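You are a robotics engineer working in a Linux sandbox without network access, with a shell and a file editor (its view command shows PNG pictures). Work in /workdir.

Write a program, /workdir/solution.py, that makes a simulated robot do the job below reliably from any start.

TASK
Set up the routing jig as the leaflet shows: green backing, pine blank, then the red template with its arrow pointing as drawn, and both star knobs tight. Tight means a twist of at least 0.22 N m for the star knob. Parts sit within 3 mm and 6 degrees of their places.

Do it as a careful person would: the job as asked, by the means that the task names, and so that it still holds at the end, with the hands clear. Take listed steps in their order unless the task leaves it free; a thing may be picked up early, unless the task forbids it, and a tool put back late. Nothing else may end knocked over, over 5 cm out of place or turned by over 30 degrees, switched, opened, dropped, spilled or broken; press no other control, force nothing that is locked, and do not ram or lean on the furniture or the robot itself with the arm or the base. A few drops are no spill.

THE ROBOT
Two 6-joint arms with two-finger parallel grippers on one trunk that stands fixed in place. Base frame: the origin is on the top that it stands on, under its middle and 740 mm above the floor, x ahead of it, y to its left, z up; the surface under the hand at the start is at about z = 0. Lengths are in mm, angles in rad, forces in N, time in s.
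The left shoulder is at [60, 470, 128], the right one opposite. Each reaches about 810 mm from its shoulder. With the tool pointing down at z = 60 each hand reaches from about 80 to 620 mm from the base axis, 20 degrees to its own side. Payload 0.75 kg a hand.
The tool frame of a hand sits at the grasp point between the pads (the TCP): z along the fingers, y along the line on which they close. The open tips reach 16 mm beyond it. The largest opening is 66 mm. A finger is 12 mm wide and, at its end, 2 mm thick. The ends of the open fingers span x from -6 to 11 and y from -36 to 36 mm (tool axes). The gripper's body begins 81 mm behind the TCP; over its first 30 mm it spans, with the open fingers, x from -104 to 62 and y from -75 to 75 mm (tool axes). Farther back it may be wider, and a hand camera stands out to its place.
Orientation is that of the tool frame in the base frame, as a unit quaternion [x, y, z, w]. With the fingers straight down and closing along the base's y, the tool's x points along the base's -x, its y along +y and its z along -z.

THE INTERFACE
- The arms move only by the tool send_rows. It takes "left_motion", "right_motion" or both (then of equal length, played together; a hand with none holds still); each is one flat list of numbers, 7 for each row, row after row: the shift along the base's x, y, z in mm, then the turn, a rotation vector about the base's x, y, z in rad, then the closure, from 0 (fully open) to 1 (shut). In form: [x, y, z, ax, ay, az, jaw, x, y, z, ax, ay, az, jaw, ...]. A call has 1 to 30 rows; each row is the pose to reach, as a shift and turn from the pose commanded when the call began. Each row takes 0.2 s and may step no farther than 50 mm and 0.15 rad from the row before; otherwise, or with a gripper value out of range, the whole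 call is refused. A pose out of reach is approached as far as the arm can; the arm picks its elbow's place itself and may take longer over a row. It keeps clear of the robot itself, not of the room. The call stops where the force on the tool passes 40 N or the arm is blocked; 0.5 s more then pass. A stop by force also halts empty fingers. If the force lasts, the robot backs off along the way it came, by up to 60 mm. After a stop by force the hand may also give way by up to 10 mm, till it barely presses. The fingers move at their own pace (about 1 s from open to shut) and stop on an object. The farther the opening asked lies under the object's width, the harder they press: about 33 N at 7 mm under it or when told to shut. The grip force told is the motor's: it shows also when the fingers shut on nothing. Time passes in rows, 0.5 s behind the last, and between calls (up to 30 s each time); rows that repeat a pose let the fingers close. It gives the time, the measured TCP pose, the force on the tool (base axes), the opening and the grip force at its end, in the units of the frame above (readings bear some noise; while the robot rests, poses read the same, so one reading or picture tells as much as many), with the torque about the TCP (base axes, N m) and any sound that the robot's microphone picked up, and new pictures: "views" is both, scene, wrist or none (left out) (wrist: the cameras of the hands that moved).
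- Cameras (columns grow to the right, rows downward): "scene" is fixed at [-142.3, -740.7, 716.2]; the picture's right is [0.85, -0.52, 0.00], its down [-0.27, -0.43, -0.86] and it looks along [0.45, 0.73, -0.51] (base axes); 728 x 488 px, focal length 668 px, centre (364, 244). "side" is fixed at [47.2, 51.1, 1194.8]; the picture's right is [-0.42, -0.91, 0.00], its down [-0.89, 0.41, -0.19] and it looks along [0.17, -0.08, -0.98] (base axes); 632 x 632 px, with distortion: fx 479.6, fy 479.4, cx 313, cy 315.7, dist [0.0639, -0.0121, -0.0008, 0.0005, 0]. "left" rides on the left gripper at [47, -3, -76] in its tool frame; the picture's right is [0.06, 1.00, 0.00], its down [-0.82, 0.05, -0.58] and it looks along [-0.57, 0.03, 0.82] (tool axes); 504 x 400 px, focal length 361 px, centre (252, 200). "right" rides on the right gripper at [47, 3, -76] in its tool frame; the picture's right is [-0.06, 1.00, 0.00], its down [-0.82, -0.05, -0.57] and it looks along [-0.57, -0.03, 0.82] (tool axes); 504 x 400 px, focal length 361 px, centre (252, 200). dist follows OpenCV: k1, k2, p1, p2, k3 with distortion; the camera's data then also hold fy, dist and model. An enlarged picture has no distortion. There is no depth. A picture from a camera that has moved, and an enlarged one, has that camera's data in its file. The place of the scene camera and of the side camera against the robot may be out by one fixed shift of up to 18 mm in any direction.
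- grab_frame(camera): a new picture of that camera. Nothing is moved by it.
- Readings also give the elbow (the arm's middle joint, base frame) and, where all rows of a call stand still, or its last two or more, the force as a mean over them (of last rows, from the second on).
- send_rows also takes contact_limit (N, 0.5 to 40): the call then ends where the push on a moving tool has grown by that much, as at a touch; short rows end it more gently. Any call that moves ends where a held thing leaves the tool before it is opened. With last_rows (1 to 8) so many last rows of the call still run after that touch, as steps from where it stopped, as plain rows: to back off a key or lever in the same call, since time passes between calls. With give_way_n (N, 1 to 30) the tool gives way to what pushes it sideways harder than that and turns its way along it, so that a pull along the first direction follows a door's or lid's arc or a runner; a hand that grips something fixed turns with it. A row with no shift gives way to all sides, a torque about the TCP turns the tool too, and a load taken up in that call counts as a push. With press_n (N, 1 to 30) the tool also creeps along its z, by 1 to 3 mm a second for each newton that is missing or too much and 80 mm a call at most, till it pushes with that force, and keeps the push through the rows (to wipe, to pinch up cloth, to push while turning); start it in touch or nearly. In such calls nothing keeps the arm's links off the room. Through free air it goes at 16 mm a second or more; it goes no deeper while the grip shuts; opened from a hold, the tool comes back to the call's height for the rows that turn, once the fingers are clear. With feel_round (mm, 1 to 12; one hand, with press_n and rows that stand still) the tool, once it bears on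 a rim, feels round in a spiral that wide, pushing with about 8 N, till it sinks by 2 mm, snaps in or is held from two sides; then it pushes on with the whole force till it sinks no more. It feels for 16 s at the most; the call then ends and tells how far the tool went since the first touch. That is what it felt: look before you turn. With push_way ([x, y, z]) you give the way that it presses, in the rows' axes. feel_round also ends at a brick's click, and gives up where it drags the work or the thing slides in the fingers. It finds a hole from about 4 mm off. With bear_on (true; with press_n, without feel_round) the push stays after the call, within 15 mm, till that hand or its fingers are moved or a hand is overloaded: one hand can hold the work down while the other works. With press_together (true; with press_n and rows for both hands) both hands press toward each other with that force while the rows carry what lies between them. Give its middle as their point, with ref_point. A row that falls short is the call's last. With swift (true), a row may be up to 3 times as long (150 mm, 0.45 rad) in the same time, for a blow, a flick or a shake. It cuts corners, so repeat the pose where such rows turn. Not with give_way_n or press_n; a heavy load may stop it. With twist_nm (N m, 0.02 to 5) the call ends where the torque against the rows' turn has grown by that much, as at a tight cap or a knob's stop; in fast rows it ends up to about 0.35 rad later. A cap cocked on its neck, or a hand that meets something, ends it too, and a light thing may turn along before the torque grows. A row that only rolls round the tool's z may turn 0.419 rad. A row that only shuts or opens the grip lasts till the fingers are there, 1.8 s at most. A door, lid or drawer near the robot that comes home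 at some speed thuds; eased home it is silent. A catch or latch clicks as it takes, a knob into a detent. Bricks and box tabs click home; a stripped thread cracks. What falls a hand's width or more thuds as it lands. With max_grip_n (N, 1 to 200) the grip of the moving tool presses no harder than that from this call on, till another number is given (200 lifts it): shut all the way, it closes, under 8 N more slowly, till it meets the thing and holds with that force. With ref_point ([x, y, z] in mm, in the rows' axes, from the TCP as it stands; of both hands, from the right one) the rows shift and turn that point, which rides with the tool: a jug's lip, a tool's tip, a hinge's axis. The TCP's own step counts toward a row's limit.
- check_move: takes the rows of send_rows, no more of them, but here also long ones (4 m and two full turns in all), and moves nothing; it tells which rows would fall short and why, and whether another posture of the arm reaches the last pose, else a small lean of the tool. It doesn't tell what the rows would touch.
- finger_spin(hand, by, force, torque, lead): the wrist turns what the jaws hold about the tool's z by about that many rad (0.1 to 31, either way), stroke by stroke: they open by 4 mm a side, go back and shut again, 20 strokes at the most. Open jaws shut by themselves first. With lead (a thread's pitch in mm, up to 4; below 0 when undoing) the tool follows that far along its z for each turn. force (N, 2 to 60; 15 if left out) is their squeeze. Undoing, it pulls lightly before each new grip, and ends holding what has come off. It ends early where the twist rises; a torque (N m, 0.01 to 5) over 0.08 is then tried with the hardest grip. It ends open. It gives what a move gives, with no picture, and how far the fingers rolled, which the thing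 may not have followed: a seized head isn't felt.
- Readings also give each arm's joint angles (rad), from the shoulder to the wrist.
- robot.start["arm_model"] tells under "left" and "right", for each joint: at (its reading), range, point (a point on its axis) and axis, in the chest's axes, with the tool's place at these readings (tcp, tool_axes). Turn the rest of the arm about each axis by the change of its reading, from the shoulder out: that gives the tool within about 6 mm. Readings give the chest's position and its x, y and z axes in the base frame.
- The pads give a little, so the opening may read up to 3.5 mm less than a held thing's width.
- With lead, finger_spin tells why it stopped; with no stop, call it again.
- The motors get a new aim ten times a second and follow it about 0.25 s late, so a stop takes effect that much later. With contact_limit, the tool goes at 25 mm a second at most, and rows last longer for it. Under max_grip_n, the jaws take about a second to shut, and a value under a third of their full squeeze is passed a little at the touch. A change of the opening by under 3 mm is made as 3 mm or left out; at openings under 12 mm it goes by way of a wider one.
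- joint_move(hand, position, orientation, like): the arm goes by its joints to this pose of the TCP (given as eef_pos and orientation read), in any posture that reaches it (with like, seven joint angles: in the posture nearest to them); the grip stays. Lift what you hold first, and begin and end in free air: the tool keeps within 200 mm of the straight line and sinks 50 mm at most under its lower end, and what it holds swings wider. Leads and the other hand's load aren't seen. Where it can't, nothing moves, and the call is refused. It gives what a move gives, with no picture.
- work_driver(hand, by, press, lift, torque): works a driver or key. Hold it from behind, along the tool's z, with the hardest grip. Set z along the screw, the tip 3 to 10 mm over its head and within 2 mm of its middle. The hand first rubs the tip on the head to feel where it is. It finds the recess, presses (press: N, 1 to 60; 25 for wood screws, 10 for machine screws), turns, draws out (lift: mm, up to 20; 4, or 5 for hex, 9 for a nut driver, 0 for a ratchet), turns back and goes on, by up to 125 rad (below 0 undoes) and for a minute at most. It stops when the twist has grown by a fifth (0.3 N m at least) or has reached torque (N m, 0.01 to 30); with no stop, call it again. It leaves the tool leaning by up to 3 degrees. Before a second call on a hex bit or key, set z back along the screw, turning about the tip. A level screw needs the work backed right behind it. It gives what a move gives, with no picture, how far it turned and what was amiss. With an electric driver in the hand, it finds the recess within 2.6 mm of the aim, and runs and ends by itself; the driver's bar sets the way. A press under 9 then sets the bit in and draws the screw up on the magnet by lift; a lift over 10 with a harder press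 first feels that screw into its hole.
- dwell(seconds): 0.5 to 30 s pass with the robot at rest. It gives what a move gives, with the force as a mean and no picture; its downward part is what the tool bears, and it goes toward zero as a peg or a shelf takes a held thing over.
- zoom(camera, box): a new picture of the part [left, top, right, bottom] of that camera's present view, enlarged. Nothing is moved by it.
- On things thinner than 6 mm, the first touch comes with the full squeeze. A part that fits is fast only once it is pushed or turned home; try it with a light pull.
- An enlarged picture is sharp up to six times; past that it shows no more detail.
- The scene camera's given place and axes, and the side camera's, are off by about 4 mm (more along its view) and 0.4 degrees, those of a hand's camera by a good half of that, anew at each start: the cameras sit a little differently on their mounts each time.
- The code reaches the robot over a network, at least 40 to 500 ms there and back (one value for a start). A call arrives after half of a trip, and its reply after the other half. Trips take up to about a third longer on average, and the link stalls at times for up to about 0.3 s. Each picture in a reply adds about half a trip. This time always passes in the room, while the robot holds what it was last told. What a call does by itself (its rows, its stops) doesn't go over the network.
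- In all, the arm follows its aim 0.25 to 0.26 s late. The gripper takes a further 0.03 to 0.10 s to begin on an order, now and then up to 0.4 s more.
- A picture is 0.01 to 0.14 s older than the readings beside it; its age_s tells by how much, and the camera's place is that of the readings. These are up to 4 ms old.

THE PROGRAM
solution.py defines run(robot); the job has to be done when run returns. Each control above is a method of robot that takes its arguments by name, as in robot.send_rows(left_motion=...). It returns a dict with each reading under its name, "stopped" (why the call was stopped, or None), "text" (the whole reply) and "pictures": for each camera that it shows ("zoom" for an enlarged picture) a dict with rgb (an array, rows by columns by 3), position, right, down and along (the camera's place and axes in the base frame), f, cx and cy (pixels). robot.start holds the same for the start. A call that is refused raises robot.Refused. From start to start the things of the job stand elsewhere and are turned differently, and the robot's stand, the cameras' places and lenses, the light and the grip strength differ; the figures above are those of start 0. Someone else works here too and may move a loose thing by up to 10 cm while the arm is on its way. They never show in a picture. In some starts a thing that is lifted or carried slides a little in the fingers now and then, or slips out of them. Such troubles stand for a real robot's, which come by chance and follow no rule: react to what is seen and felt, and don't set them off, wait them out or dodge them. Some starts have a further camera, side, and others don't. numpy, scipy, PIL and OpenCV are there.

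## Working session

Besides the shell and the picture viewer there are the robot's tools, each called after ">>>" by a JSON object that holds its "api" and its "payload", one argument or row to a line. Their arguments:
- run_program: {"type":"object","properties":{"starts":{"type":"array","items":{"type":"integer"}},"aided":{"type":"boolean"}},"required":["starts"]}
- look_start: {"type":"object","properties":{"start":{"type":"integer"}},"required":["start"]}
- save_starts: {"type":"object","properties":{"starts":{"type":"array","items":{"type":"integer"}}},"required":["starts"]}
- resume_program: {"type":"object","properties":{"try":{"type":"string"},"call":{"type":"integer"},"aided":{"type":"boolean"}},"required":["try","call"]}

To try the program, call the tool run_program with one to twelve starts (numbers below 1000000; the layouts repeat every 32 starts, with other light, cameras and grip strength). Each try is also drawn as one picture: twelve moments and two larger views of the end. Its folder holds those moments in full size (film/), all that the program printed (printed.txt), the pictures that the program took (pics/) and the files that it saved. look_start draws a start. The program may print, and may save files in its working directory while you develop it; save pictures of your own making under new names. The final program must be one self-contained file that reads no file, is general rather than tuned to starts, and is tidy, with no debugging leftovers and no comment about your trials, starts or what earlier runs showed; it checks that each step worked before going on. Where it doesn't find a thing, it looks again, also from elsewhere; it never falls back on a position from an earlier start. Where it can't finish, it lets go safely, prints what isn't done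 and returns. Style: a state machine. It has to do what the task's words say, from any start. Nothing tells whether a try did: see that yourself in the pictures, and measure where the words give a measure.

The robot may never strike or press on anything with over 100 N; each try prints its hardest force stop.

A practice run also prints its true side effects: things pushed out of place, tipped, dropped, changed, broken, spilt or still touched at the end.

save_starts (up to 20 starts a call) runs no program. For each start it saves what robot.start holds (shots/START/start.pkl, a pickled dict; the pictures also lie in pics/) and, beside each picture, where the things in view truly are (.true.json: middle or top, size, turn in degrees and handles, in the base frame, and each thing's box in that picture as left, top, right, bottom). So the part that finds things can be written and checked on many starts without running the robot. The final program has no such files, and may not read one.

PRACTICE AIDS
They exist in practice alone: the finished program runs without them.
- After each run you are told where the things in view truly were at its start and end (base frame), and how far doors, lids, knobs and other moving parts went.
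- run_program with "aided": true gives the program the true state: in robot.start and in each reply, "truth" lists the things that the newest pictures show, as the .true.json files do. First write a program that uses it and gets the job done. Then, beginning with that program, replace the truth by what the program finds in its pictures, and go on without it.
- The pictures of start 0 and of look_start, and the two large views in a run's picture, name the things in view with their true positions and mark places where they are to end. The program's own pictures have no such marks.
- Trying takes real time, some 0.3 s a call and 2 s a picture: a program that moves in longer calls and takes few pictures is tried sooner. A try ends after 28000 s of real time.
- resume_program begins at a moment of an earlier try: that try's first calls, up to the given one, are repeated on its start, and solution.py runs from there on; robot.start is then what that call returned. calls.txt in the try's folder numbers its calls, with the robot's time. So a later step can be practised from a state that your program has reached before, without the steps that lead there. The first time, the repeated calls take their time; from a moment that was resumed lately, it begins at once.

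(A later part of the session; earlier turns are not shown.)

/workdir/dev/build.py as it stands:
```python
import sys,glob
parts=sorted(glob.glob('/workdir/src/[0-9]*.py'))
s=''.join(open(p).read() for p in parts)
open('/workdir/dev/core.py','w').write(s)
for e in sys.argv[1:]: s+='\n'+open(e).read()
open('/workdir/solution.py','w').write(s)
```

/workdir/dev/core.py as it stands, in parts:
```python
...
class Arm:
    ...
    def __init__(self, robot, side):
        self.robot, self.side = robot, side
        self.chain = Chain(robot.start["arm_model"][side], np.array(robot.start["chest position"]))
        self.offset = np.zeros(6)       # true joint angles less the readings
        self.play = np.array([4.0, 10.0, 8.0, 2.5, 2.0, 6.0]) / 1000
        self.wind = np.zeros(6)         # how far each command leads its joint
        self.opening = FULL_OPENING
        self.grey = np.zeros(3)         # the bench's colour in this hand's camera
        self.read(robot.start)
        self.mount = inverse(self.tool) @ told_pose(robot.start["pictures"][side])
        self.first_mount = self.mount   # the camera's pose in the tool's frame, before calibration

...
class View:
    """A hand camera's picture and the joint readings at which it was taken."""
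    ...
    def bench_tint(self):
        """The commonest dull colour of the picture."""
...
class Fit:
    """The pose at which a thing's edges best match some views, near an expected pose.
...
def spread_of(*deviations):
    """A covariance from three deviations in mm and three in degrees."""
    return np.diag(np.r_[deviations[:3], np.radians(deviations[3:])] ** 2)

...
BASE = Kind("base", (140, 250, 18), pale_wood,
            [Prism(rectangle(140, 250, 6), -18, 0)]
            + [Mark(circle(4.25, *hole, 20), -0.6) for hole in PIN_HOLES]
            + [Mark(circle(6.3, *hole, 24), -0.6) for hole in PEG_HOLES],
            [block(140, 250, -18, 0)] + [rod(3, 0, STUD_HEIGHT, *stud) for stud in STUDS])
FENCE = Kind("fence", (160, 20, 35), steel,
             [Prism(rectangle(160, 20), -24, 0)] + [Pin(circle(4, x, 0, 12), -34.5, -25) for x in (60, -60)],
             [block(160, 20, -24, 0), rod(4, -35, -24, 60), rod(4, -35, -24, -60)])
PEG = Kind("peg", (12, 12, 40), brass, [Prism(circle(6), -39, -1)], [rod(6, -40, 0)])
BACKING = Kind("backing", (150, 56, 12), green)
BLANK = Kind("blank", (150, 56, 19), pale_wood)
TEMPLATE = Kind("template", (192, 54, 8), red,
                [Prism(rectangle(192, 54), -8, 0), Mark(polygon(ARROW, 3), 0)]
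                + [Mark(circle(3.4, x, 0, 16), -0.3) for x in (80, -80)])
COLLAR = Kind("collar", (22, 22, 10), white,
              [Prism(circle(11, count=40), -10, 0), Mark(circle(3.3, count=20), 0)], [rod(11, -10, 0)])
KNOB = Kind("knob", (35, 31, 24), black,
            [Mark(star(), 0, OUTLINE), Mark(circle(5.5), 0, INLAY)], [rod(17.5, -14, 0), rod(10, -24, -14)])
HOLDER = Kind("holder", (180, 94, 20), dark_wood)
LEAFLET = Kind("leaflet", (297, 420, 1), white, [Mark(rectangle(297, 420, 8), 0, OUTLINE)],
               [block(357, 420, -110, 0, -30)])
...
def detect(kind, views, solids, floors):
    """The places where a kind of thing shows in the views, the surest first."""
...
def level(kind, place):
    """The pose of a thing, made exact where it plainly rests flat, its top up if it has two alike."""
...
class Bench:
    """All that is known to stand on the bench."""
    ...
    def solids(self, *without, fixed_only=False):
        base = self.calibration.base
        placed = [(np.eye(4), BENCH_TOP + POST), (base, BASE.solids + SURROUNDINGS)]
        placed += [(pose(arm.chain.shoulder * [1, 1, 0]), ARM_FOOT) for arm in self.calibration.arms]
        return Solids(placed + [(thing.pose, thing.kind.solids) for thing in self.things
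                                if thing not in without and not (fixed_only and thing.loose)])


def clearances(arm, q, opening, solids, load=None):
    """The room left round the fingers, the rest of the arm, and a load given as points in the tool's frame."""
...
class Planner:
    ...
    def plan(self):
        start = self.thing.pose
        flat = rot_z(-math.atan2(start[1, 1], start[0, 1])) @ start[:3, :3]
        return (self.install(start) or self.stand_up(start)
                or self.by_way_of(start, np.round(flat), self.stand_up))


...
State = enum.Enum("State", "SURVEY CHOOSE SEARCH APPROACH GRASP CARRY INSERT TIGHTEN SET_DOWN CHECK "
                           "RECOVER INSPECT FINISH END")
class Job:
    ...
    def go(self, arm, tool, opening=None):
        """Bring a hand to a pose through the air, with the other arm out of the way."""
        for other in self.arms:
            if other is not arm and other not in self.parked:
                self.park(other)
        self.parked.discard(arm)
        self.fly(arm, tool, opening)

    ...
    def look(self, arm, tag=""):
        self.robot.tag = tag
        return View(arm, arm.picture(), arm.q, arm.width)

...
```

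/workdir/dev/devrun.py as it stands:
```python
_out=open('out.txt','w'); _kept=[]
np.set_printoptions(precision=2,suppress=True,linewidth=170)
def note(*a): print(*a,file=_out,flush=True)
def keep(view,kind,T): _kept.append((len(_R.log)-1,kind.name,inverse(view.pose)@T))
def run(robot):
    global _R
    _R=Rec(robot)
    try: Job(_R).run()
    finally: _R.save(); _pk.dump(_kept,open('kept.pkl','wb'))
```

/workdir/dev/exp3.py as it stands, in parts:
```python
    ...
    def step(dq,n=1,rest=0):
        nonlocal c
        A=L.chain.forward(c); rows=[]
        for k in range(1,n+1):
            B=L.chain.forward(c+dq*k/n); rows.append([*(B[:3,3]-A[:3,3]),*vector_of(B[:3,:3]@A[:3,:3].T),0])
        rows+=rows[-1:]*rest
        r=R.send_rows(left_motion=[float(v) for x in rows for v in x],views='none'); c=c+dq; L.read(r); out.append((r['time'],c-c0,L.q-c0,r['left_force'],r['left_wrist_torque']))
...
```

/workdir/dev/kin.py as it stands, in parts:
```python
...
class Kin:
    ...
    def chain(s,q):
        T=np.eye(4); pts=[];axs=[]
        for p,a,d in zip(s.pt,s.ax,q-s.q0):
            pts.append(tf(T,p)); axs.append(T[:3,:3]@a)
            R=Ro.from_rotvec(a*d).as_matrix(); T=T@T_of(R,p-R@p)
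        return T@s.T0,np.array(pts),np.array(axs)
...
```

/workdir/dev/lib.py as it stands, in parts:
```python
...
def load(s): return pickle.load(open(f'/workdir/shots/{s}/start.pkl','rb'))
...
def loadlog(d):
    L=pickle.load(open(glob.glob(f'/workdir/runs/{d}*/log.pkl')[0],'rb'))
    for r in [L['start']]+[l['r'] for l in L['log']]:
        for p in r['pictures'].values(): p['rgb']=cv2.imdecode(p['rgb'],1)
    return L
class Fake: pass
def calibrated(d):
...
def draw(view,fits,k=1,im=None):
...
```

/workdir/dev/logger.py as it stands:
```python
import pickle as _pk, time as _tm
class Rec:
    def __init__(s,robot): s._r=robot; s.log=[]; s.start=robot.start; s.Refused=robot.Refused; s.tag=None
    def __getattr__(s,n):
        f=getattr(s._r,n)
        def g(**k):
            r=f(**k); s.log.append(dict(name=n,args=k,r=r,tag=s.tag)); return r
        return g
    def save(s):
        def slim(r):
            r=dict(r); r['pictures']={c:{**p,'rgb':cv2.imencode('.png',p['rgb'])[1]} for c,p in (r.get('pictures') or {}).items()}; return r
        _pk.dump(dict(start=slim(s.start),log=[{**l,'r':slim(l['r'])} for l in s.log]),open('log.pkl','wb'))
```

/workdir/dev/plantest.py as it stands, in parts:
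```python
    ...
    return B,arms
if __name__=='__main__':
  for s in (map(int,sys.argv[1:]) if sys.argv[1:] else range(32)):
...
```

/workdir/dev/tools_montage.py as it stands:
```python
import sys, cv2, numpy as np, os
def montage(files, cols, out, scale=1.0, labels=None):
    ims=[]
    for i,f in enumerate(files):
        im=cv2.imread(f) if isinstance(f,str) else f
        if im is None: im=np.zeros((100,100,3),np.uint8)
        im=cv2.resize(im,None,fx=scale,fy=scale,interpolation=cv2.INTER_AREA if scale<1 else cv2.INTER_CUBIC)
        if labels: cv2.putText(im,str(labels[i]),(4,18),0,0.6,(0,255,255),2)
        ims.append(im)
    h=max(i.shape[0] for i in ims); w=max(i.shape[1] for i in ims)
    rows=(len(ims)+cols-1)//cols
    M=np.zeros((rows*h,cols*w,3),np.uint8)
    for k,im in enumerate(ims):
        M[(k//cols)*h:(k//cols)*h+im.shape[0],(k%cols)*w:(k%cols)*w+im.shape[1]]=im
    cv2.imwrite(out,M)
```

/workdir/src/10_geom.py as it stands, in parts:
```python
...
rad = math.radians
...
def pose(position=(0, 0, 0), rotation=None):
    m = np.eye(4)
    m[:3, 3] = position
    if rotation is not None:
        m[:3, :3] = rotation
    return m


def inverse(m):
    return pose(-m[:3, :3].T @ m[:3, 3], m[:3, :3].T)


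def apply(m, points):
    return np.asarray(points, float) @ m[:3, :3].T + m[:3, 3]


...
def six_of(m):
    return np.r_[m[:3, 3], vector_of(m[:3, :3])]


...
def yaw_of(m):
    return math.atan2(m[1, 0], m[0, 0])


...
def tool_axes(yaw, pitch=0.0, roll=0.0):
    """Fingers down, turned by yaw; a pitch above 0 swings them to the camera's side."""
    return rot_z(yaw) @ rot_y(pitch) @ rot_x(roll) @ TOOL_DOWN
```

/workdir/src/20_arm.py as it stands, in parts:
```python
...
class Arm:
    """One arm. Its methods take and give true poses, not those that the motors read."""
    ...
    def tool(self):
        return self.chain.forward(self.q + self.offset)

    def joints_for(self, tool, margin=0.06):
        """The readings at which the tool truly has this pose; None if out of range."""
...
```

```bash
cd /workdir; python3 dev/build.py dev/logger.py dev/devrun.py; cd dev; timeout 500 python3 plantest.py 0 2 4 22; cat bases.json
```

```text
0 fen:L0.2 peg:L0.1 peg:L0.0 bac:L1.1 bla:L2.0 tem:L1.1 col:L1.0 col:L1.0 kno:L0.0 kno:L0.0 3s
2 fen:L0.2 peg:L0.1 peg:L1.3 bac:L0.8 bla:RL0.9 tem:L1.1 col:L1.0 col:L2.7 kno:L0.1 kno:L0.3 4s
4 fen:L1.5 peg:L0.1 peg:L0.0 bac:L0.9 bla:RL0.9 tem:L1.1 col:L1.0 col:L1.0 kno:L0.0 kno:L0.1 3s
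22 fen:L0.1 peg:L0.1 peg:L0.1 bac:L0.9 bla:RL0.9 tem:L1.1 col:L1.0 col:L1.0 kno:L0.0 kno:L0.0 3s
{"0": [388, 245], "1": [338.0, 195.0], "2": [338.0, 195.0], "3": [288, 295], "4": [388.0, 195.0], "5": [338.0, 195.0], "6": [338, 245], "7": [338.0, 195.0], "8": [388, 245], "9": [388.0, 195.0], "10": [388, 295], "11": [388, 245], "12": [338, 195], "13": [338.0, 195.0], "14": [338.0, 195.0], "15": [388.0, 245.0], "16": [388.0, 245.0], "17": [388.0, 195.0], "18": [338, 195], "19": [338.0, 195.0], "20": [338.0, 195.0], "21": [338.0, 195.0], "22": [338.0, 195.0], "23": [338, 195], "24": [388.0, 195.0], "25": [338.0, 195.0], "26": [388, 195], "27": [338, 195], "28": [338, 195], "29": [388, 245], "30": [338, 195], "31": [338, 195]}
```

View /workdir/start0/pics/000_side.png

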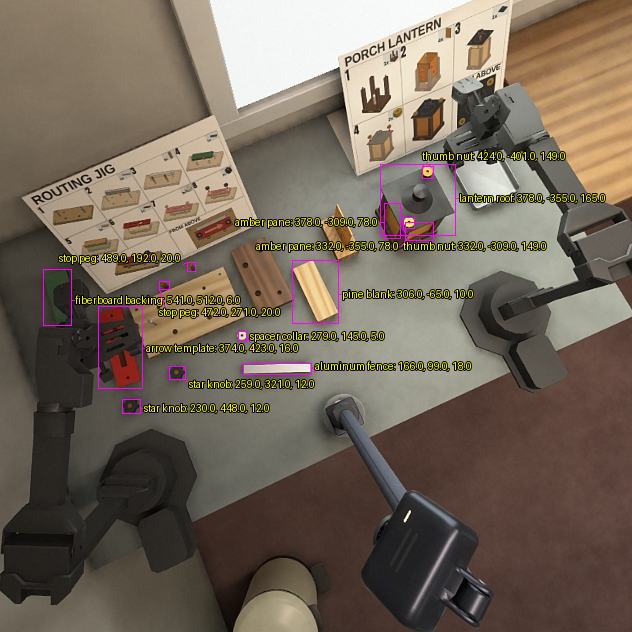

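>>> {"api": "run_program", "payload": {
  "starts": [0]
}}

```text
start 0: the program ran to its end; ended at 126 s after 69 calls; force stops 0; side effects: jig fence is still touched; picture: runs/011_start0/film.png
truly, at the start (base frame, mm): aluminum fence middle [166.0, 99.0, 18.0], turned -113.0 degrees; fiberboard backing middle [541.0, 512.0, 6.0], turned -5.0 degrees; pine blank middle [306.0, -65.0, 10.0], turned -179.0 degrees; arrow template middle [374.0, 423.0, 16.0], turned -6.0 degrees; stop peg middle [472.0, 271.0, 20.0], turned 157.0 degrees; spacer collar middle [279.0, 145.0, 5.0], turned -176.0 degrees; stop peg middle [489.0, 192.0, 20.0], turned 24.0 degrees; spacer collar middle [412.0, 496.0, 5.0], turned 138.0 degrees; star knob middle [230.0, 448.0, 12.0], turned 61.0 degrees; star knob middle [259.0, 321.0, 12.0], turned -114.0 degrees; thumb nut middle [424.0, -401.0, 149.0], turned -90.0 degrees; lantern roof middle [378.0, -355.0, 165.0], turned -90.0 degrees; amber pane middle [378.0, -401.0, 78.0], turned 0.0 degrees; thumb nut middle [332.0, -309.0, 149.0], turned -90.0 degrees; amber pane middle [332.0, -355.0, 78.0], turned -90.0 degrees; amber pane middle [378.0, -309.0, 78.0], turned -180.0 degrees
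truly, at the end (base frame, mm): aluminum fence middle [425.0, 251.0, 46.0], turned -90.0 degrees; fiberboard backing middle [541.0, 512.0, 6.0], turned -5.0 degrees; pine blank middle [306.0, -65.0, 10.0], turned -179.0 degrees; arrow template middle [374.0, 423.0, 16.0], turned -6.0 degrees; stop peg middle [472.0, 271.0, 20.0], turned 157.0 degrees; spacer collar middle [279.0, 145.0, 5.0], turned -176.0 degrees; stop peg middle [489.0, 192.0, 20.0], turned 24.0 degrees; spacer collar middle [412.0, 496.0, 5.0], turned 138.0 degrees; star knob middle [230.0, 448.0, 12.0], turned 61.0 degrees; star knob middle [259.0, 321.0, 12.0], turned -114.0 degrees; thumb nut middle [332.0, -309.0, 149.0], turned -90.0 degrees; lantern roof middle [378.0, -355.0, 165.0], turned -90.0 degrees; routing jig leaflet middle [619.0, 205.0, 133.0], turned -88.0 degrees; template rest middle [374.0, 423.0, 6.0], turned -6.0 degrees; thumb nut middle [424.0, -401.0, 149.0], turned -90.0 degrees; peg holder middle [398.0, 40.0, 10.0], turned -90.0 degrees
Not done: fence, left peg, right peg, backing, blank, template, left collar, right collar, left knob, right knob
```

```bash
cd /workdir; cat runs/011_start0/out.txt; ls runs/011_start0 runs/011_start0/pics
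```

```text
STATE SURVEY None t 0.0 0.0
route 1
route 1
route 1
route 1
route 1
route 1
stock template [array([373.4, 423.9,  15.6])]
stock backing [array([540.6, 512.3,   6. ])]
stock blank [array([305.3, -65.2,   9.5])]
stock fence [array([164.7,  98.8,  17.5])]
stock peg [array([488. , 192.5,  20. ]), array([472.2, 271.1,  20. ])]
stock collar [array([278.4, 145.6,   5. ]), array([411.4, 496.6,   5. ])]
stock knob [array([229.7, 448.2,  12. ]), array([258.5, 321.6,  12. ])]
calib [387.4 245.4] 9 [0.   0.01 0.01 0.   0.   0.01] [0.   0.01 0.01 0.   0.   0.01]
STATE CHOOSE None t 48.3 65.6
plan left 0.16 True [165.  99.  35.] [ 3.3  0.  -2. ] [426. 245.  42.]
STATE APPROACH fence t 48.3 65.6
route 1
route 1
near [ 3.41  1.26 -1.44 -0.17 -0.13  0.09] s1.00 n0.65
STATE GRASP fence t 88.9 84.7
at grasp [-0.08 -0.25  2.22 -0.01  0.11  0.07] [ 0. -2.  0.]
shut 19.4 [ 0.84 -1.22  2.12  0.2   0.37  0.07]
held [-0.73 -0.17 -0.7  -0.21  2.32 -0.02] s0.88 n0.53 w 19.4
STATE CARRY fence t 99.4 84.7
route 3
STATE INSERT fence t 103.7 84.7
held [-0.1  -0.04 -0.66 -0.36 -3.07 -0.09] s1.00 n0.53 w 19.4
base [0. 0. 0. 0. 0. 0.] s0.00 n0.00
align 3 [-0.11  0.08  0.01] [ 0.35 -1.27  1.83] 1.37 [-1.  1. -2.]
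align 1.5 [-0.1   0.07  0.01] [ 0.11 -1.05  0.71] 1.11 [-0. -0. -2.]
align 0.5 [-0.09  0.06  0.07] [-0.03 -0.24 -0.14] 0.31 [-1. -0. -2.]
down 5 [1.25 0.47 4.34] [-0.  0.  5.]
held [-0.23  0.16  1.03  0.09 -0.94  0.22] s0.98 n0.53 w 19.4
base [0. 0. 0. 0. 0. 0.] s0.00 n0.00
align 3 [-0.35 -0.31 -0.22] [ 1.12 -0.59  4.69] 1.73 [-0. -0. -2.]
align 1.5 [ 0.07 -0.35  0.29] [ 0.83 -0.86  3.12] 1.57 [-1. -0. -2.]
align 0.5 [0.06 0.15 0.17] [-0.12 -0.69  0.71] 0.77 [-2.  2. -2.]
align 0 [-0.05 -0.02 -0.18] [ 0.76 -0.01 -0.61] 0.98 [ 0.  0. -2.]
down 5 [-0.01  0.26  3.32] [-0.  1. -1.]
held [ 0.32  0.02  0.16  0.03 -0.78  0.18] s1.00 n0.53 w 19.4
base [0. 0. 0. 0. 0. 0.] s0.00 n0.00
align 3 [-0.01 -0.13 -0.01] [-0.43 -0.13  5.37] 0.39 [ 0. -0. -2.]
align 1.5 [-0.07 -0.19 -0.03] [-0.2  -0.52  2.69] 0.57 [-1. -0. -2.]
align 0.5 [ 0.02 -0.06 -0.02] [-0.15 -0.32  1.04] 0.34 [-1.  0. -1.]
down 5 [-0.08  0.    2.93] [-2.  2.  1.]
STATE FINISH fence t 126.0 84.7
runs/011_start0:
calls.txt
film
film.png
kept.pkl
log.pkl
out.txt
pics
printed.txt
solution.py

runs/011_start0/pics:
000_left.json
000_left.png
000_right.json
000_right.png
000_scene.json
000_scene.png
000_side.json
000_side.png
015_left.json
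015_left.png
019_left.json
019_left.png
021_left.json
021_left.png
025_left.json
025_left.png
028_left.json
028_left.png
030_left.json
030_left.png
033_left.json
033_left.png
037_right.json
037_right.png
040_right.json
040_right.png
042_right.json
042_right.png
045_right.json
045_right.png
047_right.json
047_right.png
053_left.json
053_left.png
062_left.json
062_left.png
065_left.json
065_left.png
072_left.json
072_left.png
080_left.json
080_left.png
```

```bash
cd /workdir/dev; cat > show.py <<'EOF'
from lib import *; import core,sys
from core import *
KINDS={k.name:k for k in (BASE,FENCE,PEG,BACKING,BLANK,TEMPLATE,COLLAR,KNOB,HOLDER,LEAFLET)}
class A: pass
def camview(p):
    a=A(); a.chain=A(); a.chain.forward=lambda q:np.eye(4); a.offset=0; a.mount=np.eye(4); a.grey=np.zeros(3)
    v=View(a,p,0); v.raw=p['rgb']; a.grey=v.bench_tint(); return v
def shots(run):
    L=loadlog(run); K=pickle.load(open(glob.glob(f'/workdir/runs/{run}*/kept.pkl')[0],'rb')); out=[]
    for i,l in enumerate(L['log']):
        for h,p in l['r']['pictures'].items():
            out.append((i,l['tag'],p,[(KINDS[n],T) for j,n,T in K if j==i]))
    return out
if __name__=='__main__':
    S=shots(sys.argv[1])
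    if len(sys.argv)==2:
        print([(i,t,[k.name for k,_ in f]) for i,t,p,f in S if t!='view']); sys.exit()
    want=[int(a) for a in sys.argv[2].split(',')]; k=float(sys.argv[3]) if len(sys.argv)>3 else 1.5
    ims=[]
    for i,t,p,f in S:
        if i in want:
            v=camview(p); im=cv2.resize(p['rgb'][...,::-1].copy(),None,fx=k,fy=k,interpolation=cv2.INTER_CUBIC)
            im=draw(v,f,k,im); cv2.putText(im,f'{i} {t}',(5,18),0,.6,(0,255,255),2); ims.append(im)
    n=int(sys.argv[4]) if len(sys.argv)>4 else 2
    while len(ims)%n and len(ims)>n: ims.append(ims[0]*0)
    cv2.imwrite('/workdir/tmp/show.png',np.vstack([np.hstack(ims[i:i+n]) for i in range(0,len(ims),n)]))
EOF
python3 show.py 011
```

```text
[(40, 'near', ['fence']), (48, 'lifted', ['fence']), (50, 'hover', ['fence', 'base']), (56, 'hover', ['fence', 'base']), (63, 'hover', ['fence', 'base'])]
```

```bash
cd /workdir/dev; python3 show.py 011 40,48,50,63 1.5
```

```text
(no output)
```

View /workdir/tmp/show.png

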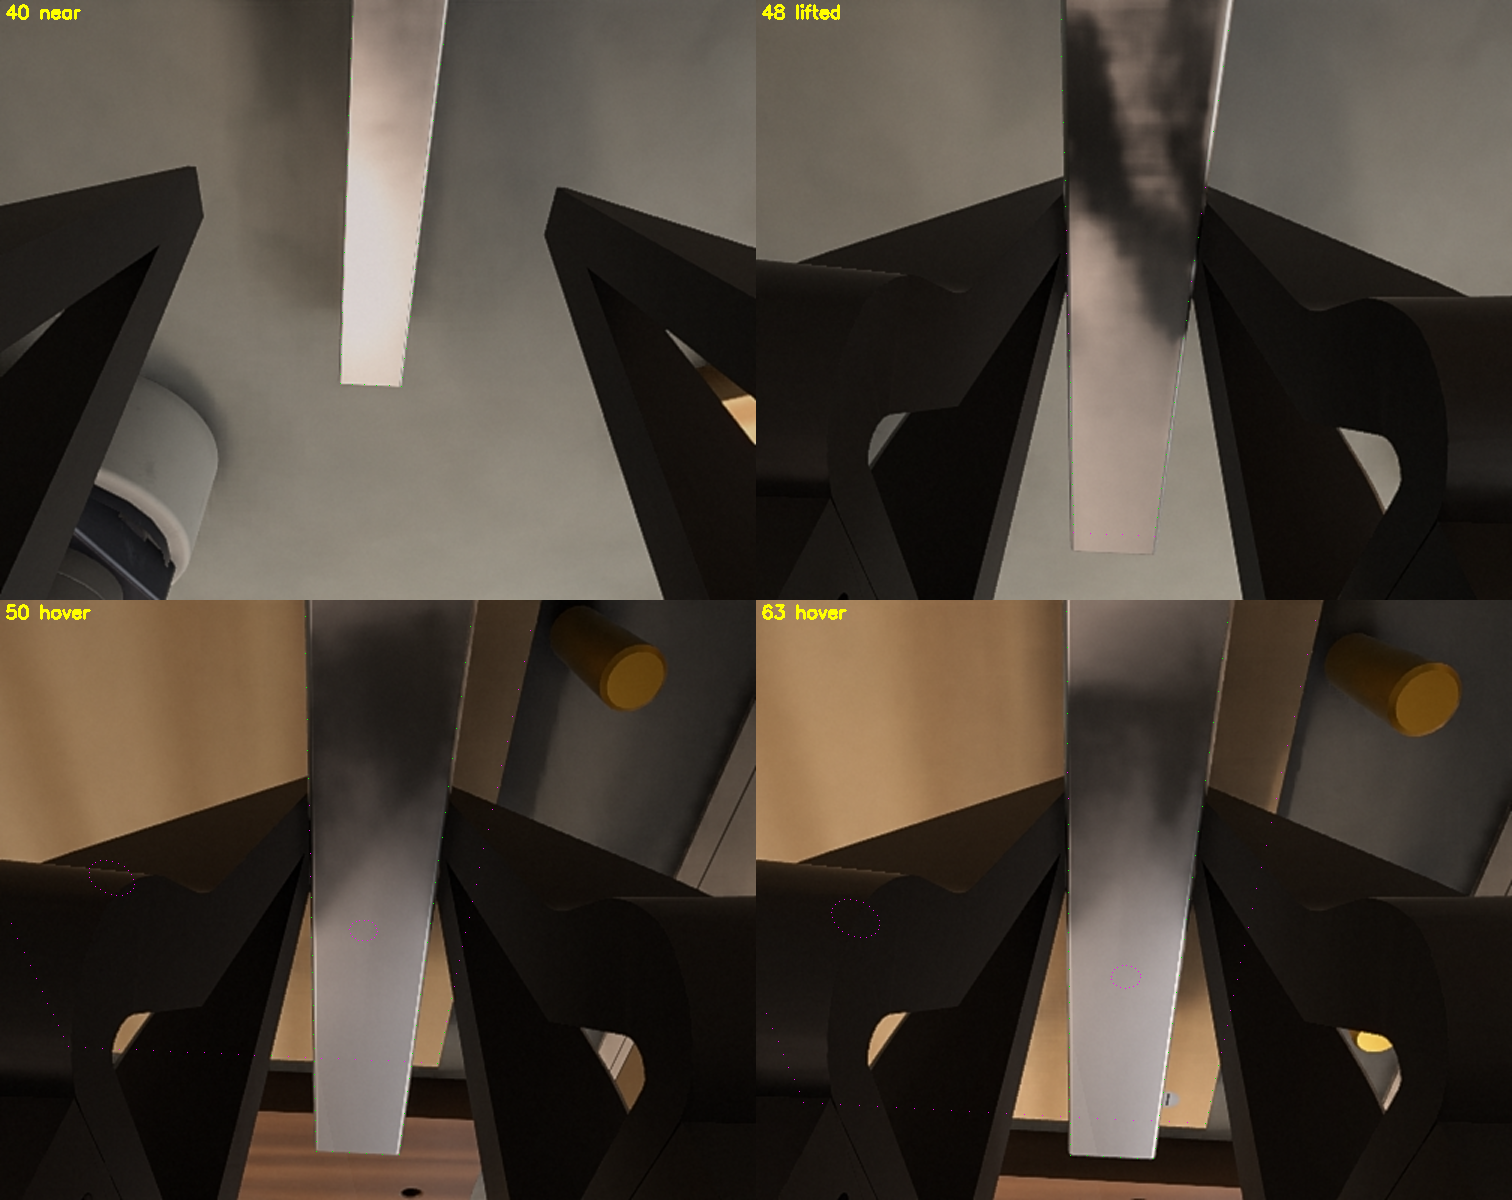

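```bash
cd /workdir/dev; cat > an20.py <<'EOF'
from lib import *; from core import *
C,arms,V=calibrated('011')
print(C.base[:3,3], np.degrees(arms['left'].offset), six_of(inverse(arms['left'].first_mount)@arms['left'].mount))
print(arms['left'].mount)
r=Fake(); r.start=loadlog('011')['start']; print(Arm(r,'left').mount)
W=[v for v in V if v.tag!='view']
S=Bench(C).solids()
f=detect(FENCE,[v for v in V if v.tag=='view'],S,[0])[0]; print('survey',f.pose[:3,3],np.degrees(yaw_of(f.pose)),np.sqrt(np.diag(f.spread)))
P=level(FENCE,f.pose)
for sp in (spread_of(2,2,.8,.7,.7,2),spread_of(3,2,.05,.05,.05,2)):
    g=Fit(FENCE,P,sp,[W[0]],tries=40); print(six_of(inverse(P)@g.pose)*[1,1,1,57,57,57],g.support,np.sqrt(np.diag(g.spread)))
for v in W: print(v.tag,v.tool[:3,3],v.w)
im=draw(W[0],[(FENCE,P)],3)[300:900,400:1100]
ims=[im]
for v in W[2:3]+W[4:5]:
    v.free[:]=1
    ims.append(draw(v,[(BASE,C.base)],3)[600:1200,400:1100])
ims.append(draw(W[4],[(BASE,C.base)],3)[0:600,800:1500])
cv2.imwrite('/workdir/tmp/a.png',np.vstack([np.hstack(ims[:2]),np.hstack(ims[2:])]))
EOF
python3 an20.py
```

```text
[387.36 245.45  18.  ] [-0.01 -0.46  0.63  0.04 -0.74 -2.88] [-0.22  0.37  0.11  0.    0.    0.  ]
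[[  0.06  -0.82  -0.58  46.77]
 [  1.     0.05   0.03  -1.85]
 [  0.    -0.58   0.82 -77.79]
 [  0.     0.     0.     1.  ]]
[[  0.06  -0.82  -0.57  46.23]
 [  1.     0.05   0.03  -2.61]
 [  0.    -0.58   0.82 -74.7 ]
 [  0.     0.     0.     1.  ]]
survey [165.16  98.66  35.47] 66.78566694944807 [0.2  0.08 0.18 0.01 0.   0.  ]
[-3.4  -1.25 -1.43  0.17  0.13  0.09] 1.0 [0.78 0.06 0.5  0.01 0.01 0.  ]
[-2.23 -1.19 -0.02  0.   -0.    0.1 ] 1.0 [0.25 0.06 0.05 0.   0.   0.  ]
near [160.9   93.91  83.89] 65.9
lifted [163.15  92.26  72.35] 19.4
hover [426.31 245.97  68.81] 19.4
hover [423.73 245.78  54.11] 19.4
hover [424.57 244.72  56.04] 19.4
```

View /workdir/tmp/a.png

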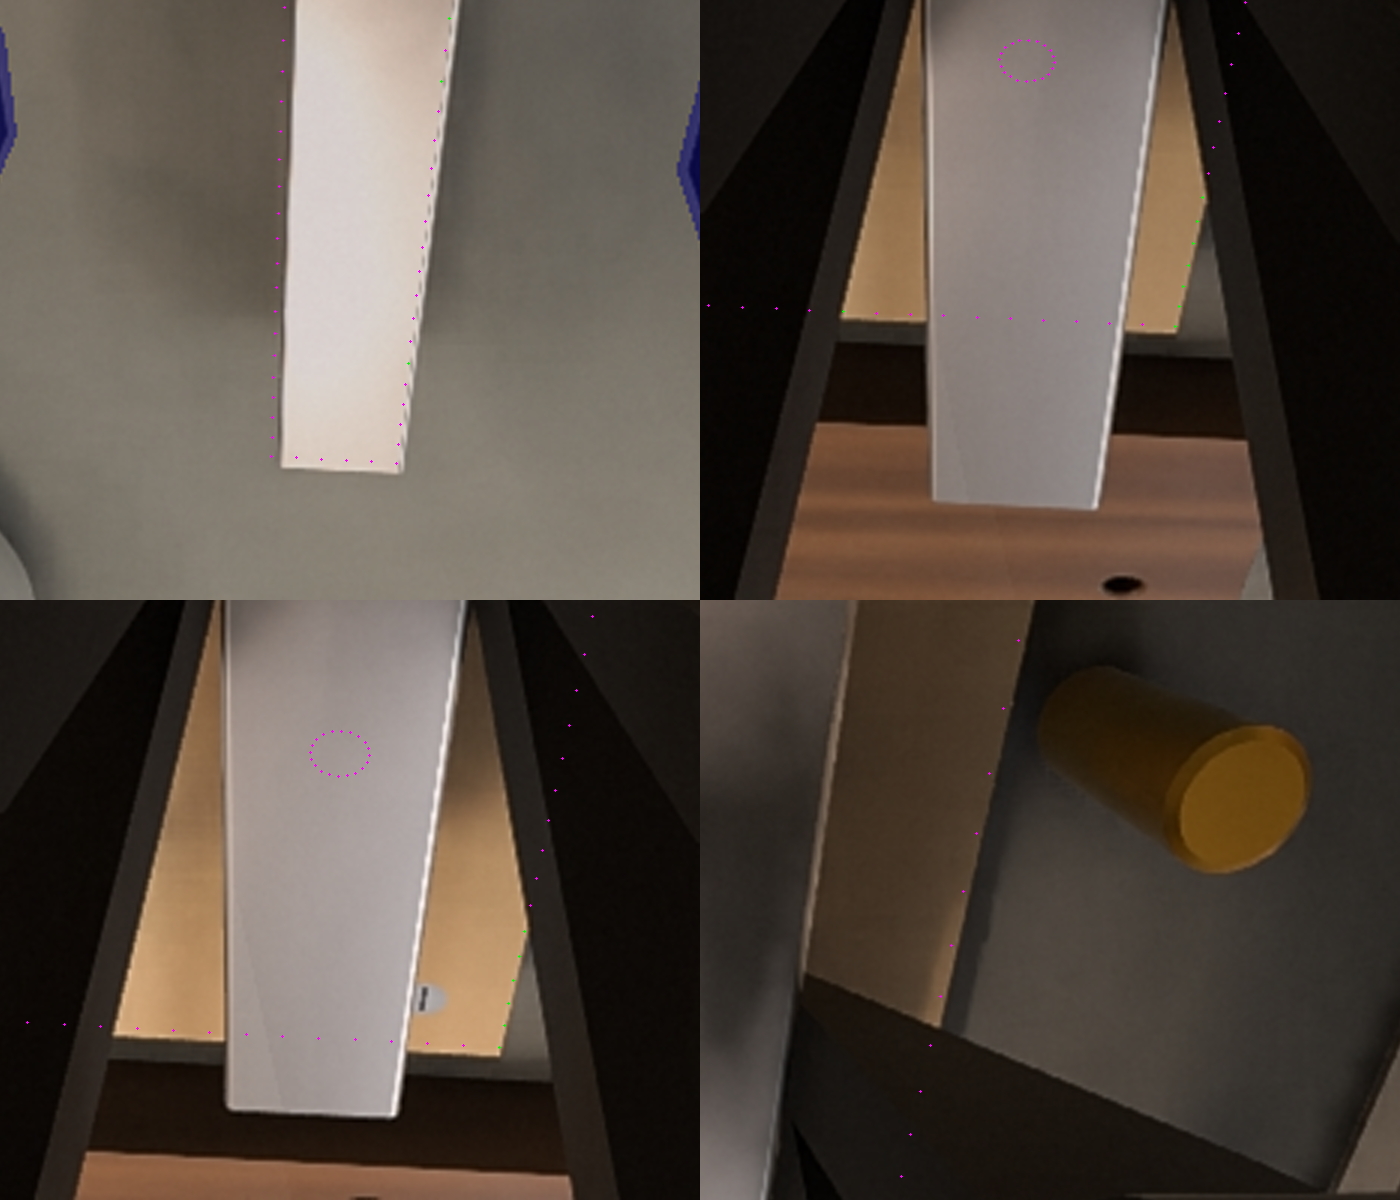

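```bash
cd /workdir/dev; cat > moves.py <<'EOF'
from lib import *; import sys
L=loadlog(sys.argv[1]); a,b=int(sys.argv[2]),int(sys.argv[3])
cmd={'left':np.zeros(3),'right':np.zeros(3)}; first={h:np.array(L['start'][h+'_eef_pos']) for h in cmd}
for i,l in enumerate(L['log']):
    r=l['r']; A=l['args']; h='right' if 'right_motion' in A or A.get('hand')=='right' or A.get('camera')=='right' else 'left'; s=''
    if l['name']=='send_rows':
        R=np.array(A[h+'_motion']).reshape(-1,7); cmd[h]+=R[-1,:3]; s='%d rows %s jaw %.2f'%(len(R),R[-1,:3],R[-1,6])
    if a<=i<=b:
        if h+'_eef_pos' in r: print(i,l['name'],h[0],s,'| t%.1f'%r['time'],np.array(r[h+'_eef_pos']),'cmd-pos',first[h]+cmd[h]-r[h+'_eef_pos'],'F',np.array(r[h+'_force']),'w',r[h+'_grip_width'],r['stopped'] or '',{k:v for k,v in A.items() if 'motion' not in k and k!='views'} or '')
        else: print(i,l['name'],l['tag'])
EOF
python3 moves.py 011 38 70; cat ../runs/011_start0/calls.txt | tail -32
```

```text
38 send_rows r 12 rows [ -64.27 -102.04   24.68] jaw 0.00 | t84.7 [ 293.  -374.9  308.4] cmd-pos [-1.79 -0.64 -2.74] F [-0.3  0.   0.7] w 65.9  
39 send_rows l 18 rows [-138.03 -357.95 -207.37] jaw 0.00 | t88.9 [161.1  93.4  83.9] cmd-pos [-2.42 -3.4  -2.4 ] F [-0.1 -1.1  0. ] w 65.9  
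40 grab_frame near
41 send_rows l 5 rows [  0.32  -5.24 -28.53] jaw 0.50 | t90.7 [163.1  88.7  54.8] cmd-pos [-4.09 -3.94 -1.83] F [ 0.4 -0.8  0.5] w 33.1  
42 send_rows l 3 rows [ 0.46  2.61 -3.66] jaw 0.50 | t92.0 [163.1  93.7  51.4] cmd-pos [-3.63 -6.33 -2.09] F [-1.1  1.8  0.1] w 33.1  
43 send_rows l 5 rows [  0.18  -0.96 -21.13] jaw 0.50 | t93.6 [163.5  90.7  29.4] cmd-pos [-3.86 -4.28 -1.22] F [ 0.3  0.  -0.2] w 33.1  
44 send_rows l 3 rows [-0.08  0.97 -0.03] jaw 0.50 | t94.9 [163.2  91.5  29. ] cmd-pos [-3.63 -4.11 -0.85] F [ 0.1 -1.7  0.3] w 33.1  
45 send_rows l 3 rows [0. 0. 0.] jaw 1.00 | t96.5 [162.6  92.8  29.2] cmd-pos [-3.03 -5.41 -1.05] F [0.6 0.3 0. ] w 19.4  
46 send_rows l 3 rows [ 0.57 -1.81 21.04] jaw 1.00 | t97.8 [162.3  95.1  40. ] cmd-pos [-2.17 -9.52  9.19] F [ 0.3 -0.8 -3.9] w 19.4  
47 send_rows l 5 rows [-0.08  0.07 26.39] jaw 1.00 | t99.4 [163.3  91.6  72.2] cmd-pos [-3.25 -5.95  3.38] F [ 0.3 -2.6 -2.6] w 19.4  
48 grab_frame lifted
49 send_rows l 17 rows [265.47 153.55  -7.05] jaw 1.00 | t103.7 [426.7 245.7  68.4] cmd-pos [-1.18 -6.5   0.13] F [-2.9  1.7 -2.4] w 19.4  
50 grab_frame hover
51 send_rows l 4 rows [  0.91  -0.43 -16.35] jaw 1.00 | t105.3 [426.7 242.3  51. ] cmd-pos [-0.26 -3.53  1.19] F [-1.3  0.7 -2.4] w 19.4  
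52 send_rows l 3 rows [ 0.04  0.53 -1.53] jaw 1.00 | t106.5 [426.5 242.5  49.8] cmd-pos [-0.03 -3.19  0.85] F [-0.3 -0.1 -2.4] w 19.4  
53 send_rows l 3 rows [ 0.03  0.97 -0.24] jaw 1.00 | t107.7 [426.4 243.4  49. ] cmd-pos [ 0.11 -3.12  1.42] F [-0.6 -0.1 -1.6] w 19.4  
54 send_rows l 5 rows [ 0.43  0.16 -8.01] jaw 1.00 | t109.3 [427.7 244.1  45.4] cmd-pos [-0.76 -3.66 -2.99] F [-0.5  0.   5.4] w 19.4  
55 send_rows l 4 rows [-1.05  0.59 16.76] jaw 1.00 | t110.7 [424.2 245.5  53.7] cmd-pos [ 1.69 -4.47  5.46] F [-0.1  0.8 -2.9] w 19.4  
56 grab_frame hover
57 send_rows l 3 rows [ 1.9  -2.09 -0.46] jaw 1.00 | t112.0 [427.4 243.2  54.8] cmd-pos [ 0.39 -4.26  3.91] F [-0.4 -0.1 -2.3] w 19.4  
58 send_rows l 3 rows [-0.52  0.2  -2.98] jaw 1.00 | t113.2 [427.1 242.9  53.3] cmd-pos [ 0.17 -3.75  2.42] F [-0.6 -0.1 -1.5] w 19.4  
59 send_rows l 3 rows [-1.04  0.66 -2.65] jaw 1.00 | t114.5 [426.1 243.1  50.9] cmd-pos [ 0.13 -3.29  2.18] F [-2.3  1.7 -2.5] w 19.4  
60 send_rows l 3 rows [-0.06  0.63 -1.68] jaw 1.00 | t115.7 [427.  243.8  49.5] cmd-pos [-0.83 -3.36  1.9 ] F [ 0.4  0.3 -2.2] w 19.4  
61 send_rows l 5 rows [-0.06  0.14 -7.46] jaw 1.00 | t117.5 [426.3 244.   45.4] cmd-pos [-0.2  -3.42 -1.46] F [-0.1  0.9 -1.4] w 19.4  
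62 send_rows l 4 rows [-1.14  0.46 16.9 ] jaw 1.00 | t118.9 [424.9 244.5  55.7] cmd-pos [ 0.07 -3.45  5.14] F [ 2.1 -0.5 -2.5] w 19.4  
63 grab_frame hover
64 send_rows l 3 rows [ 0.99 -1.54 -2.27] jaw 1.00 | t120.3 [425.8 243.4  55.7] cmd-pos [ 0.16 -3.9   2.88] F [ 0.4 -0.3 -1.7] w 19.4  
65 send_rows l 3 rows [ 0.35 -0.23 -3.84] jaw 1.00 | t121.5 [426. 243.  53.] cmd-pos [ 0.31 -3.73  1.73] F [-0.9 -0.1 -1.6] w 19.4  
66 send_rows l 3 rows [ 0.11  0.57 -2.5 ] jaw 1.00 | t122.7 [426.1 243.2  51.3] cmd-pos [ 0.32 -3.36  0.93] F [-1.4  0.3 -1. ] w 19.4  
67 send_rows l 6 rows [ 0.39  0.18 -9.04] jaw 1.00 | t124.5 [426.1 243.5  45.2] cmd-pos [ 0.71 -3.48 -2.01] F [-2.5  2.1  0.7] w 19.4  
68 send_rows l 4 rows [-0.55  0.45 17.92] jaw 1.00 | t126.0 [424.8 244.4  55.5] cmd-pos [ 1.46 -3.93  5.62] F [-0.3  0.9 -2.7] w 19.4  
38 81.7 s send_rows
39 84.7 s send_rows
40 88.9 s send_rows
41 89.0 s grab_frame
42 90.7 s send_rows
43 92.0 s send_rows
44 93.6 s send_rows
45 94.9 s send_rows
46 96.5 s send_rows
47 97.8 s send_rows
48 99.4 s send_rows
49 99.5 s grab_frame
50 103.7 s send_rows
51 103.8 s grab_frame
52 105.3 s send_rows
53 106.5 s send_rows
54 107.7 s send_rows
55 109.3 s send_rows
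56 110.7 s send_rows
57 110.8 s grab_frame
58 112.0 s send_rows
59 113.2 s send_rows
60 114.5 s send_rows
61 115.7 s send_rows
62 117.5 s send_rows
63 118.9 s send_rows
64 119.0 s grab_frame
65 120.3 s send_rows
66 121.5 s send_rows
67 122.7 s send_rows
68 124.5 s send_rows
69 126.0 s send_rows
```

```bash
cd /workdir/dev; cat > exp6.py <<'EOF'
class Exp(Job):
    def lows(self,tag,zs,opening):
        arm=self.left; b=self.calibration.base
        for yaw in (90,0,-90,180):
            for (dx,dy),z in zip(((38,0),(-35,45),(0,-80),(0,80),(-35,-45)),zs):
                t=pose(apply(b,[dx,dy,z-18]),tool_axes(rad(yaw)))
                q=arm.joints_for(t)
                load=None if self.held is None else apply(self.held,self.step.kind.points)
                if q is None or min(clearances(arm,q,opening,self.bench.solids(*([] if load is None else [self.plan.thing])),load))<8: continue
                self.go(arm,t); self.look(arm,tag)
    def carry(self):
        self.lows('loaded',(130,170),20)
        return State.END
    def choose(self):
        self.lows('low',(95,100,110,140,170),66)
        return Job.choose(self)
def run(robot):
    global _R
    _R=Rec(robot)
    try: Exp(_R).run()
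    finally: _R.save(); _pk.dump(_kept,open('kept.pkl','wb'))
EOF
cd ..; python3 dev/build.py dev/logger.py dev/devrun.py dev/exp6.py
```

```text
(no output)
```

>>> {"api": "run_program", "payload": {
  "starts": [0,22]
}}

```text
start 0: the program ran to its end; ended at 173 s after 106 calls; force stops 0; side effects: jig fence is still touched; picture: runs/012_start0/film.png
truly, at the start (base frame, mm): aluminum fence middle [166.0, 99.0, 18.0], turned -113.0 degrees; fiberboard backing middle [541.0, 512.0, 6.0], turned -5.0 degrees; pine blank middle [306.0, -65.0, 10.0], turned -179.0 degrees; arrow template middle [374.0, 423.0, 16.0], turned -6.0 degrees; stop peg middle [472.0, 271.0, 20.0], turned 157.0 degrees; spacer collar middle [279.0, 145.0, 5.0], turned -176.0 degrees; stop peg middle [489.0, 192.0, 20.0], turned 24.0 degrees; spacer collar middle [412.0, 496.0, 5.0], turned 138.0 degrees; star knob middle [230.0, 448.0, 12.0], turned 61.0 degrees; star knob middle [259.0, 321.0, 12.0], turned -114.0 degrees; thumb nut middle [424.0, -401.0, 149.0], turned -90.0 degrees; lantern roof middle [378.0, -355.0, 165.0], turned -90.0 degrees; amber pane middle [378.0, -401.0, 78.0], turned 0.0 degrees; thumb nut middle [332.0, -309.0, 149.0], turned -90.0 degrees; amber pane middle [332.0, -355.0, 78.0], turned -90.0 degrees; amber pane middle [378.0, -309.0, 78.0], turned -180.0 degrees
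truly, at the end (base frame, mm): aluminum fence middle [363.0, 288.0, 156.0], turned 180.0 degrees; fiberboard backing middle [541.0, 512.0, 6.0], turned -5.0 degrees; pine blank middle [306.0, -65.0, 10.0], turned -179.0 degrees; arrow template middle [374.0, 423.0, 16.0], turned -6.0 degrees; stop peg middle [472.0, 271.0, 20.0], turned 157.0 degrees; spacer collar middle [279.0, 145.0, 5.0], turned -176.0 degrees; stop peg middle [489.0, 192.0, 20.0], turned 24.0 degrees; spacer collar middle [412.0, 496.0, 5.0], turned 138.0 degrees; star knob middle [230.0, 448.0, 12.0], turned 61.0 degrees; star knob middle [259.0, 321.0, 12.0], turned -114.0 degrees; thumb nut middle [332.0, -309.0, 149.0], turned -90.0 degrees; lantern roof middle [378.0, -355.0, 165.0], turned -90.0 degrees; thumb nut middle [424.0, -401.0, 149.0], turned -90.0 degrees; template rest middle [374.0, 423.0, 6.0], turned -6.0 degrees; amber pane middle [332.0, -355.0, 78.0], turned -90.0 degrees; amber pane middle [378.0, -401.0, 78.0], turned 0.0 degrees

start 22: the program ran to its end; ended at 244 s after 196 calls; force stops 0; side effects: none; picture: runs/012_start22/film.png
truly, at the start (base frame, mm): aluminum fence middle [173.0, -63.0, 18.0], turned 82.0 degrees; fiberboard backing middle [286.0, 481.0, 6.0], turned -24.0 degrees; pine blank middle [362.0, -139.0, 10.0], turned 12.0 degrees; arrow template middle [323.0, 380.0, 16.0], turned 0.0 degrees; stop peg middle [451.0, 222.0, 20.0], turned 78.0 degrees; spacer collar middle [195.0, 120.0, 5.0], turned 61.0 degrees; stop peg middle [439.0, 161.0, 20.0], turned -28.0 degrees; spacer collar middle [227.0, 197.0, 5.0], turned -47.0 degrees; star knob middle [205.0, 267.0, 12.0], turned -74.0 degrees; star knob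 middle [182.0, 57.0, 12.0], turned -83.0 degrees; peg holder middle [348.0, -10.0, 10.0], turned -90.0 degrees; template rest middle [323.0, 380.0, 6.0], turned 0.0 degrees; cracked pane middle [358.0, -233.0, 67.0], turned 0.0 degrees; pane stand middle [358.0, -230.0, 15.0], turned 0.0 degrees; routing jig leaflet middle [598.0, 240.0, 133.0], turned -90.0 degrees; thumb nut middle [282.0, -359.0, 149.0], turned -90.0 degrees
truly, at the end (base frame, mm): aluminum fence middle [173.0, -63.0, 18.0], turned 82.0 degrees; fiberboard backing middle [286.0, 481.0, 6.0], turned -24.0 degrees; pine blank middle [362.0, -139.0, 10.0], turned 12.0 degrees; arrow template middle [323.0, 380.0, 16.0], turned 0.0 degrees; stop peg middle [451.0, 222.0, 20.0], turned 78.0 degrees; spacer collar middle [195.0, 120.0, 5.0], turned 61.0 degrees; stop peg middle [439.0, 161.0, 20.0], turned -28.0 degrees; spacer collar middle [227.0, 197.0, 5.0], turned -47.0 degrees; star knob middle [205.0, 267.0, 12.0], turned -74.0 degrees; star knob middle [182.0, 57.0, 12.0], turned -83.0 degrees; thumb nut middle [282.0, -359.0, 149.0], turned -90.0 degrees; lantern roof middle [328.0, -405.0, 165.0], turned -90.0 degrees; peg holder middle [348.0, -10.0, 10.0], turned -90.0 degrees; thumb nut middle [374.0, -451.0, 149.0], turned -90.0 degrees; amber pane middle [328.0, -359.0, 78.0], turned -180.0 degrees; cracked pane middle [358.0, -233.0, 67.0], turned 0.0 degrees
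Not done: fence, left peg, right peg, backing, blank, template, left collar, right collar, left knob, right knob
```

```bash
ls /workdir/runs | tail -3
```

```text
011_start0
012_start0
012_start22
```

```bash
cd /workdir; cut -c1-150 runs/012_start22/out.txt | grep -v route | head -40; cd dev; python3 show.py 012_start0; python3 show.py 012_start22
```

```text
STATE SURVEY None t 0.0 0.0
stock template [array([322.4, 377.9,  16.2])]
stock backing [array([284.7, 479.5,   6. ])]
stock blank [array([ 362.2, -141.3,    9.5])]
stock fence [array([173.5, -65.1,  17.5])]
stock peg [array([439.2, 159.9,  20. ]), array([451.1, 220.3,  20. ])]
stock collar [array([227.2, 195.4,   5. ]), array([195. , 117.9,   5. ])]
stock knob [array([205.6, 265.6,  12. ]), array([182.3,  54.9,  12. ])]
calib [338.  193.4] 10 [0.01 0.01 0.01 0.   0.   0.01] [0.01 0.01 0.01 0.   0.   0.01]
STATE CHOOSE None t 48.6 65.7
plan left 0.12 True [173. -65.  35.] [ 3.3  0.  -2. ] [376. 194.  42.]
STATE APPROACH fence t 130.8 84.8
near [ 2.51  0.65 -1.39 -0.11 -0.62  0.14] s0.97 n0.78
STATE GRASP fence t 133.7 84.8
at grasp [ 26.31  17.82 -63.49  -0.06   0.42   9.7 ] [-0.  5. -1.]
shut 0.0 [ 24.9   17.83 -63.31  -0.07   0.01   9.67]
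STATE APPROACH fence t 141.2 84.8
near [ 0.49 -0.14 -0.7   0.03 -0.11  0.04] s0.97 n0.77
STATE GRASP fence t 142.0 84.8
at grasp [ 24.82  18.24 -63.47  -0.2    0.11   9.61] [-0.  1.  0.]
shut 0.0 [ 25.62  17.99 -63.76  -0.1    0.32   9.61]
STATE APPROACH fence t 149.5 84.8
near [ 0.17 -0.29 -0.64  0.52 -0.35  0.11] s1.00 n0.80
STATE GRASP fence t 150.8 84.8
at grasp [ 24.3   18.27 -64.23   0.52   0.47   9.81] [-0.  1. -0.]
shut 0.0 [ 25.68  17.69 -64.09   0.73   0.88   9.81]
STATE APPROACH fence t 157.8 84.8
near [ 0.7   0.07 -0.95 -6.    0.02 -0.06] s0.98 n0.77
STATE GRASP fence t 159.0 84.8
at grasp [ 25.73  11.15 -66.37  -5.4    1.28   9.75] [-0.  4.  0.]
shut 0.0 [ 25.68  11.36 -66.41  -5.41   1.29   9.74]
STATE APPROACH fence t 166.6 84.8
near [ 0.55 -0.   -0.19  0.16 -0.12  0.02] s0.98 n0.77
STATE GRASP fence t 167.8 84.8
at grasp [ 25.35  11.24 -66.3   -5.23   1.19   9.74] [-0. -0.  0.]
shut 0.0 [ 25.27  11.59 -66.2   -5.35   1.18   9.75]
STATE APPROACH fence t 174.9 84.8
near [ 0.36 -0.02 -0.11  0.15  0.21 -0.01] s0.99 n0.78
STATE GRASP fence t 176.2 84.8
at grasp [ 26.48  11.26 -66.19  -5.1    1.17   9.74] [-0.  1. -1.]
[(40, 'low', []), (42, 'low', []), (44, 'low', []), (46, 'low', []), (48, 'low', []), (50, 'low', []), (52, 'low', []), (54, 'low', []), (56, 'low', []), (58, 'low', []), (60, 'low', []), (62, 'low', []), (64, 'low', []), (66, 'low', []), (68, 'low', []), (70, 'low', []), (72, 'low', []), (74, 'low', []), (76, 'low', []), (78, 'low', []), (80, 'near', ['fence']), (87, 'lifted', ['fence']), (91, 'loaded', []), (93, 'loaded', []), (95, 'loaded', []), (97, 'loaded', []), (99, 'loaded', []), (101, 'loaded', []), (103, 'loaded', []), (105, 'loaded', [])]
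[(40, 'low', []), (42, 'low', []), (44, 'low', []), (46, 'low', []), (48, 'low', []), (50, 'low', []), (52, 'low', []), (54, 'low', []), (56, 'low', []), (58, 'low', []), (60, 'low', []), (62, 'low', []), (64, 'low', []), (66, 'low', []), (68, 'low', []), (70, 'low', []), (72, 'low', []), (74, 'low', []), (76, 'low', []), (78, 'low', []), (80, 'near', ['fence']), (89, 'near', ['fence']), (98, 'near', ['fence']), (107, 'near', ['fence']), (116, 'near', ['fence']), (125, 'near', ['fence']), (134, 'near', ['fence']), (143, 'near', ['fence']), (152, 'near', ['fence']), (161, 'near', ['fence']), (170, 'near', ['fence']), (179, 'near', ['fence']), (188, 'near', ['fence'])]
```

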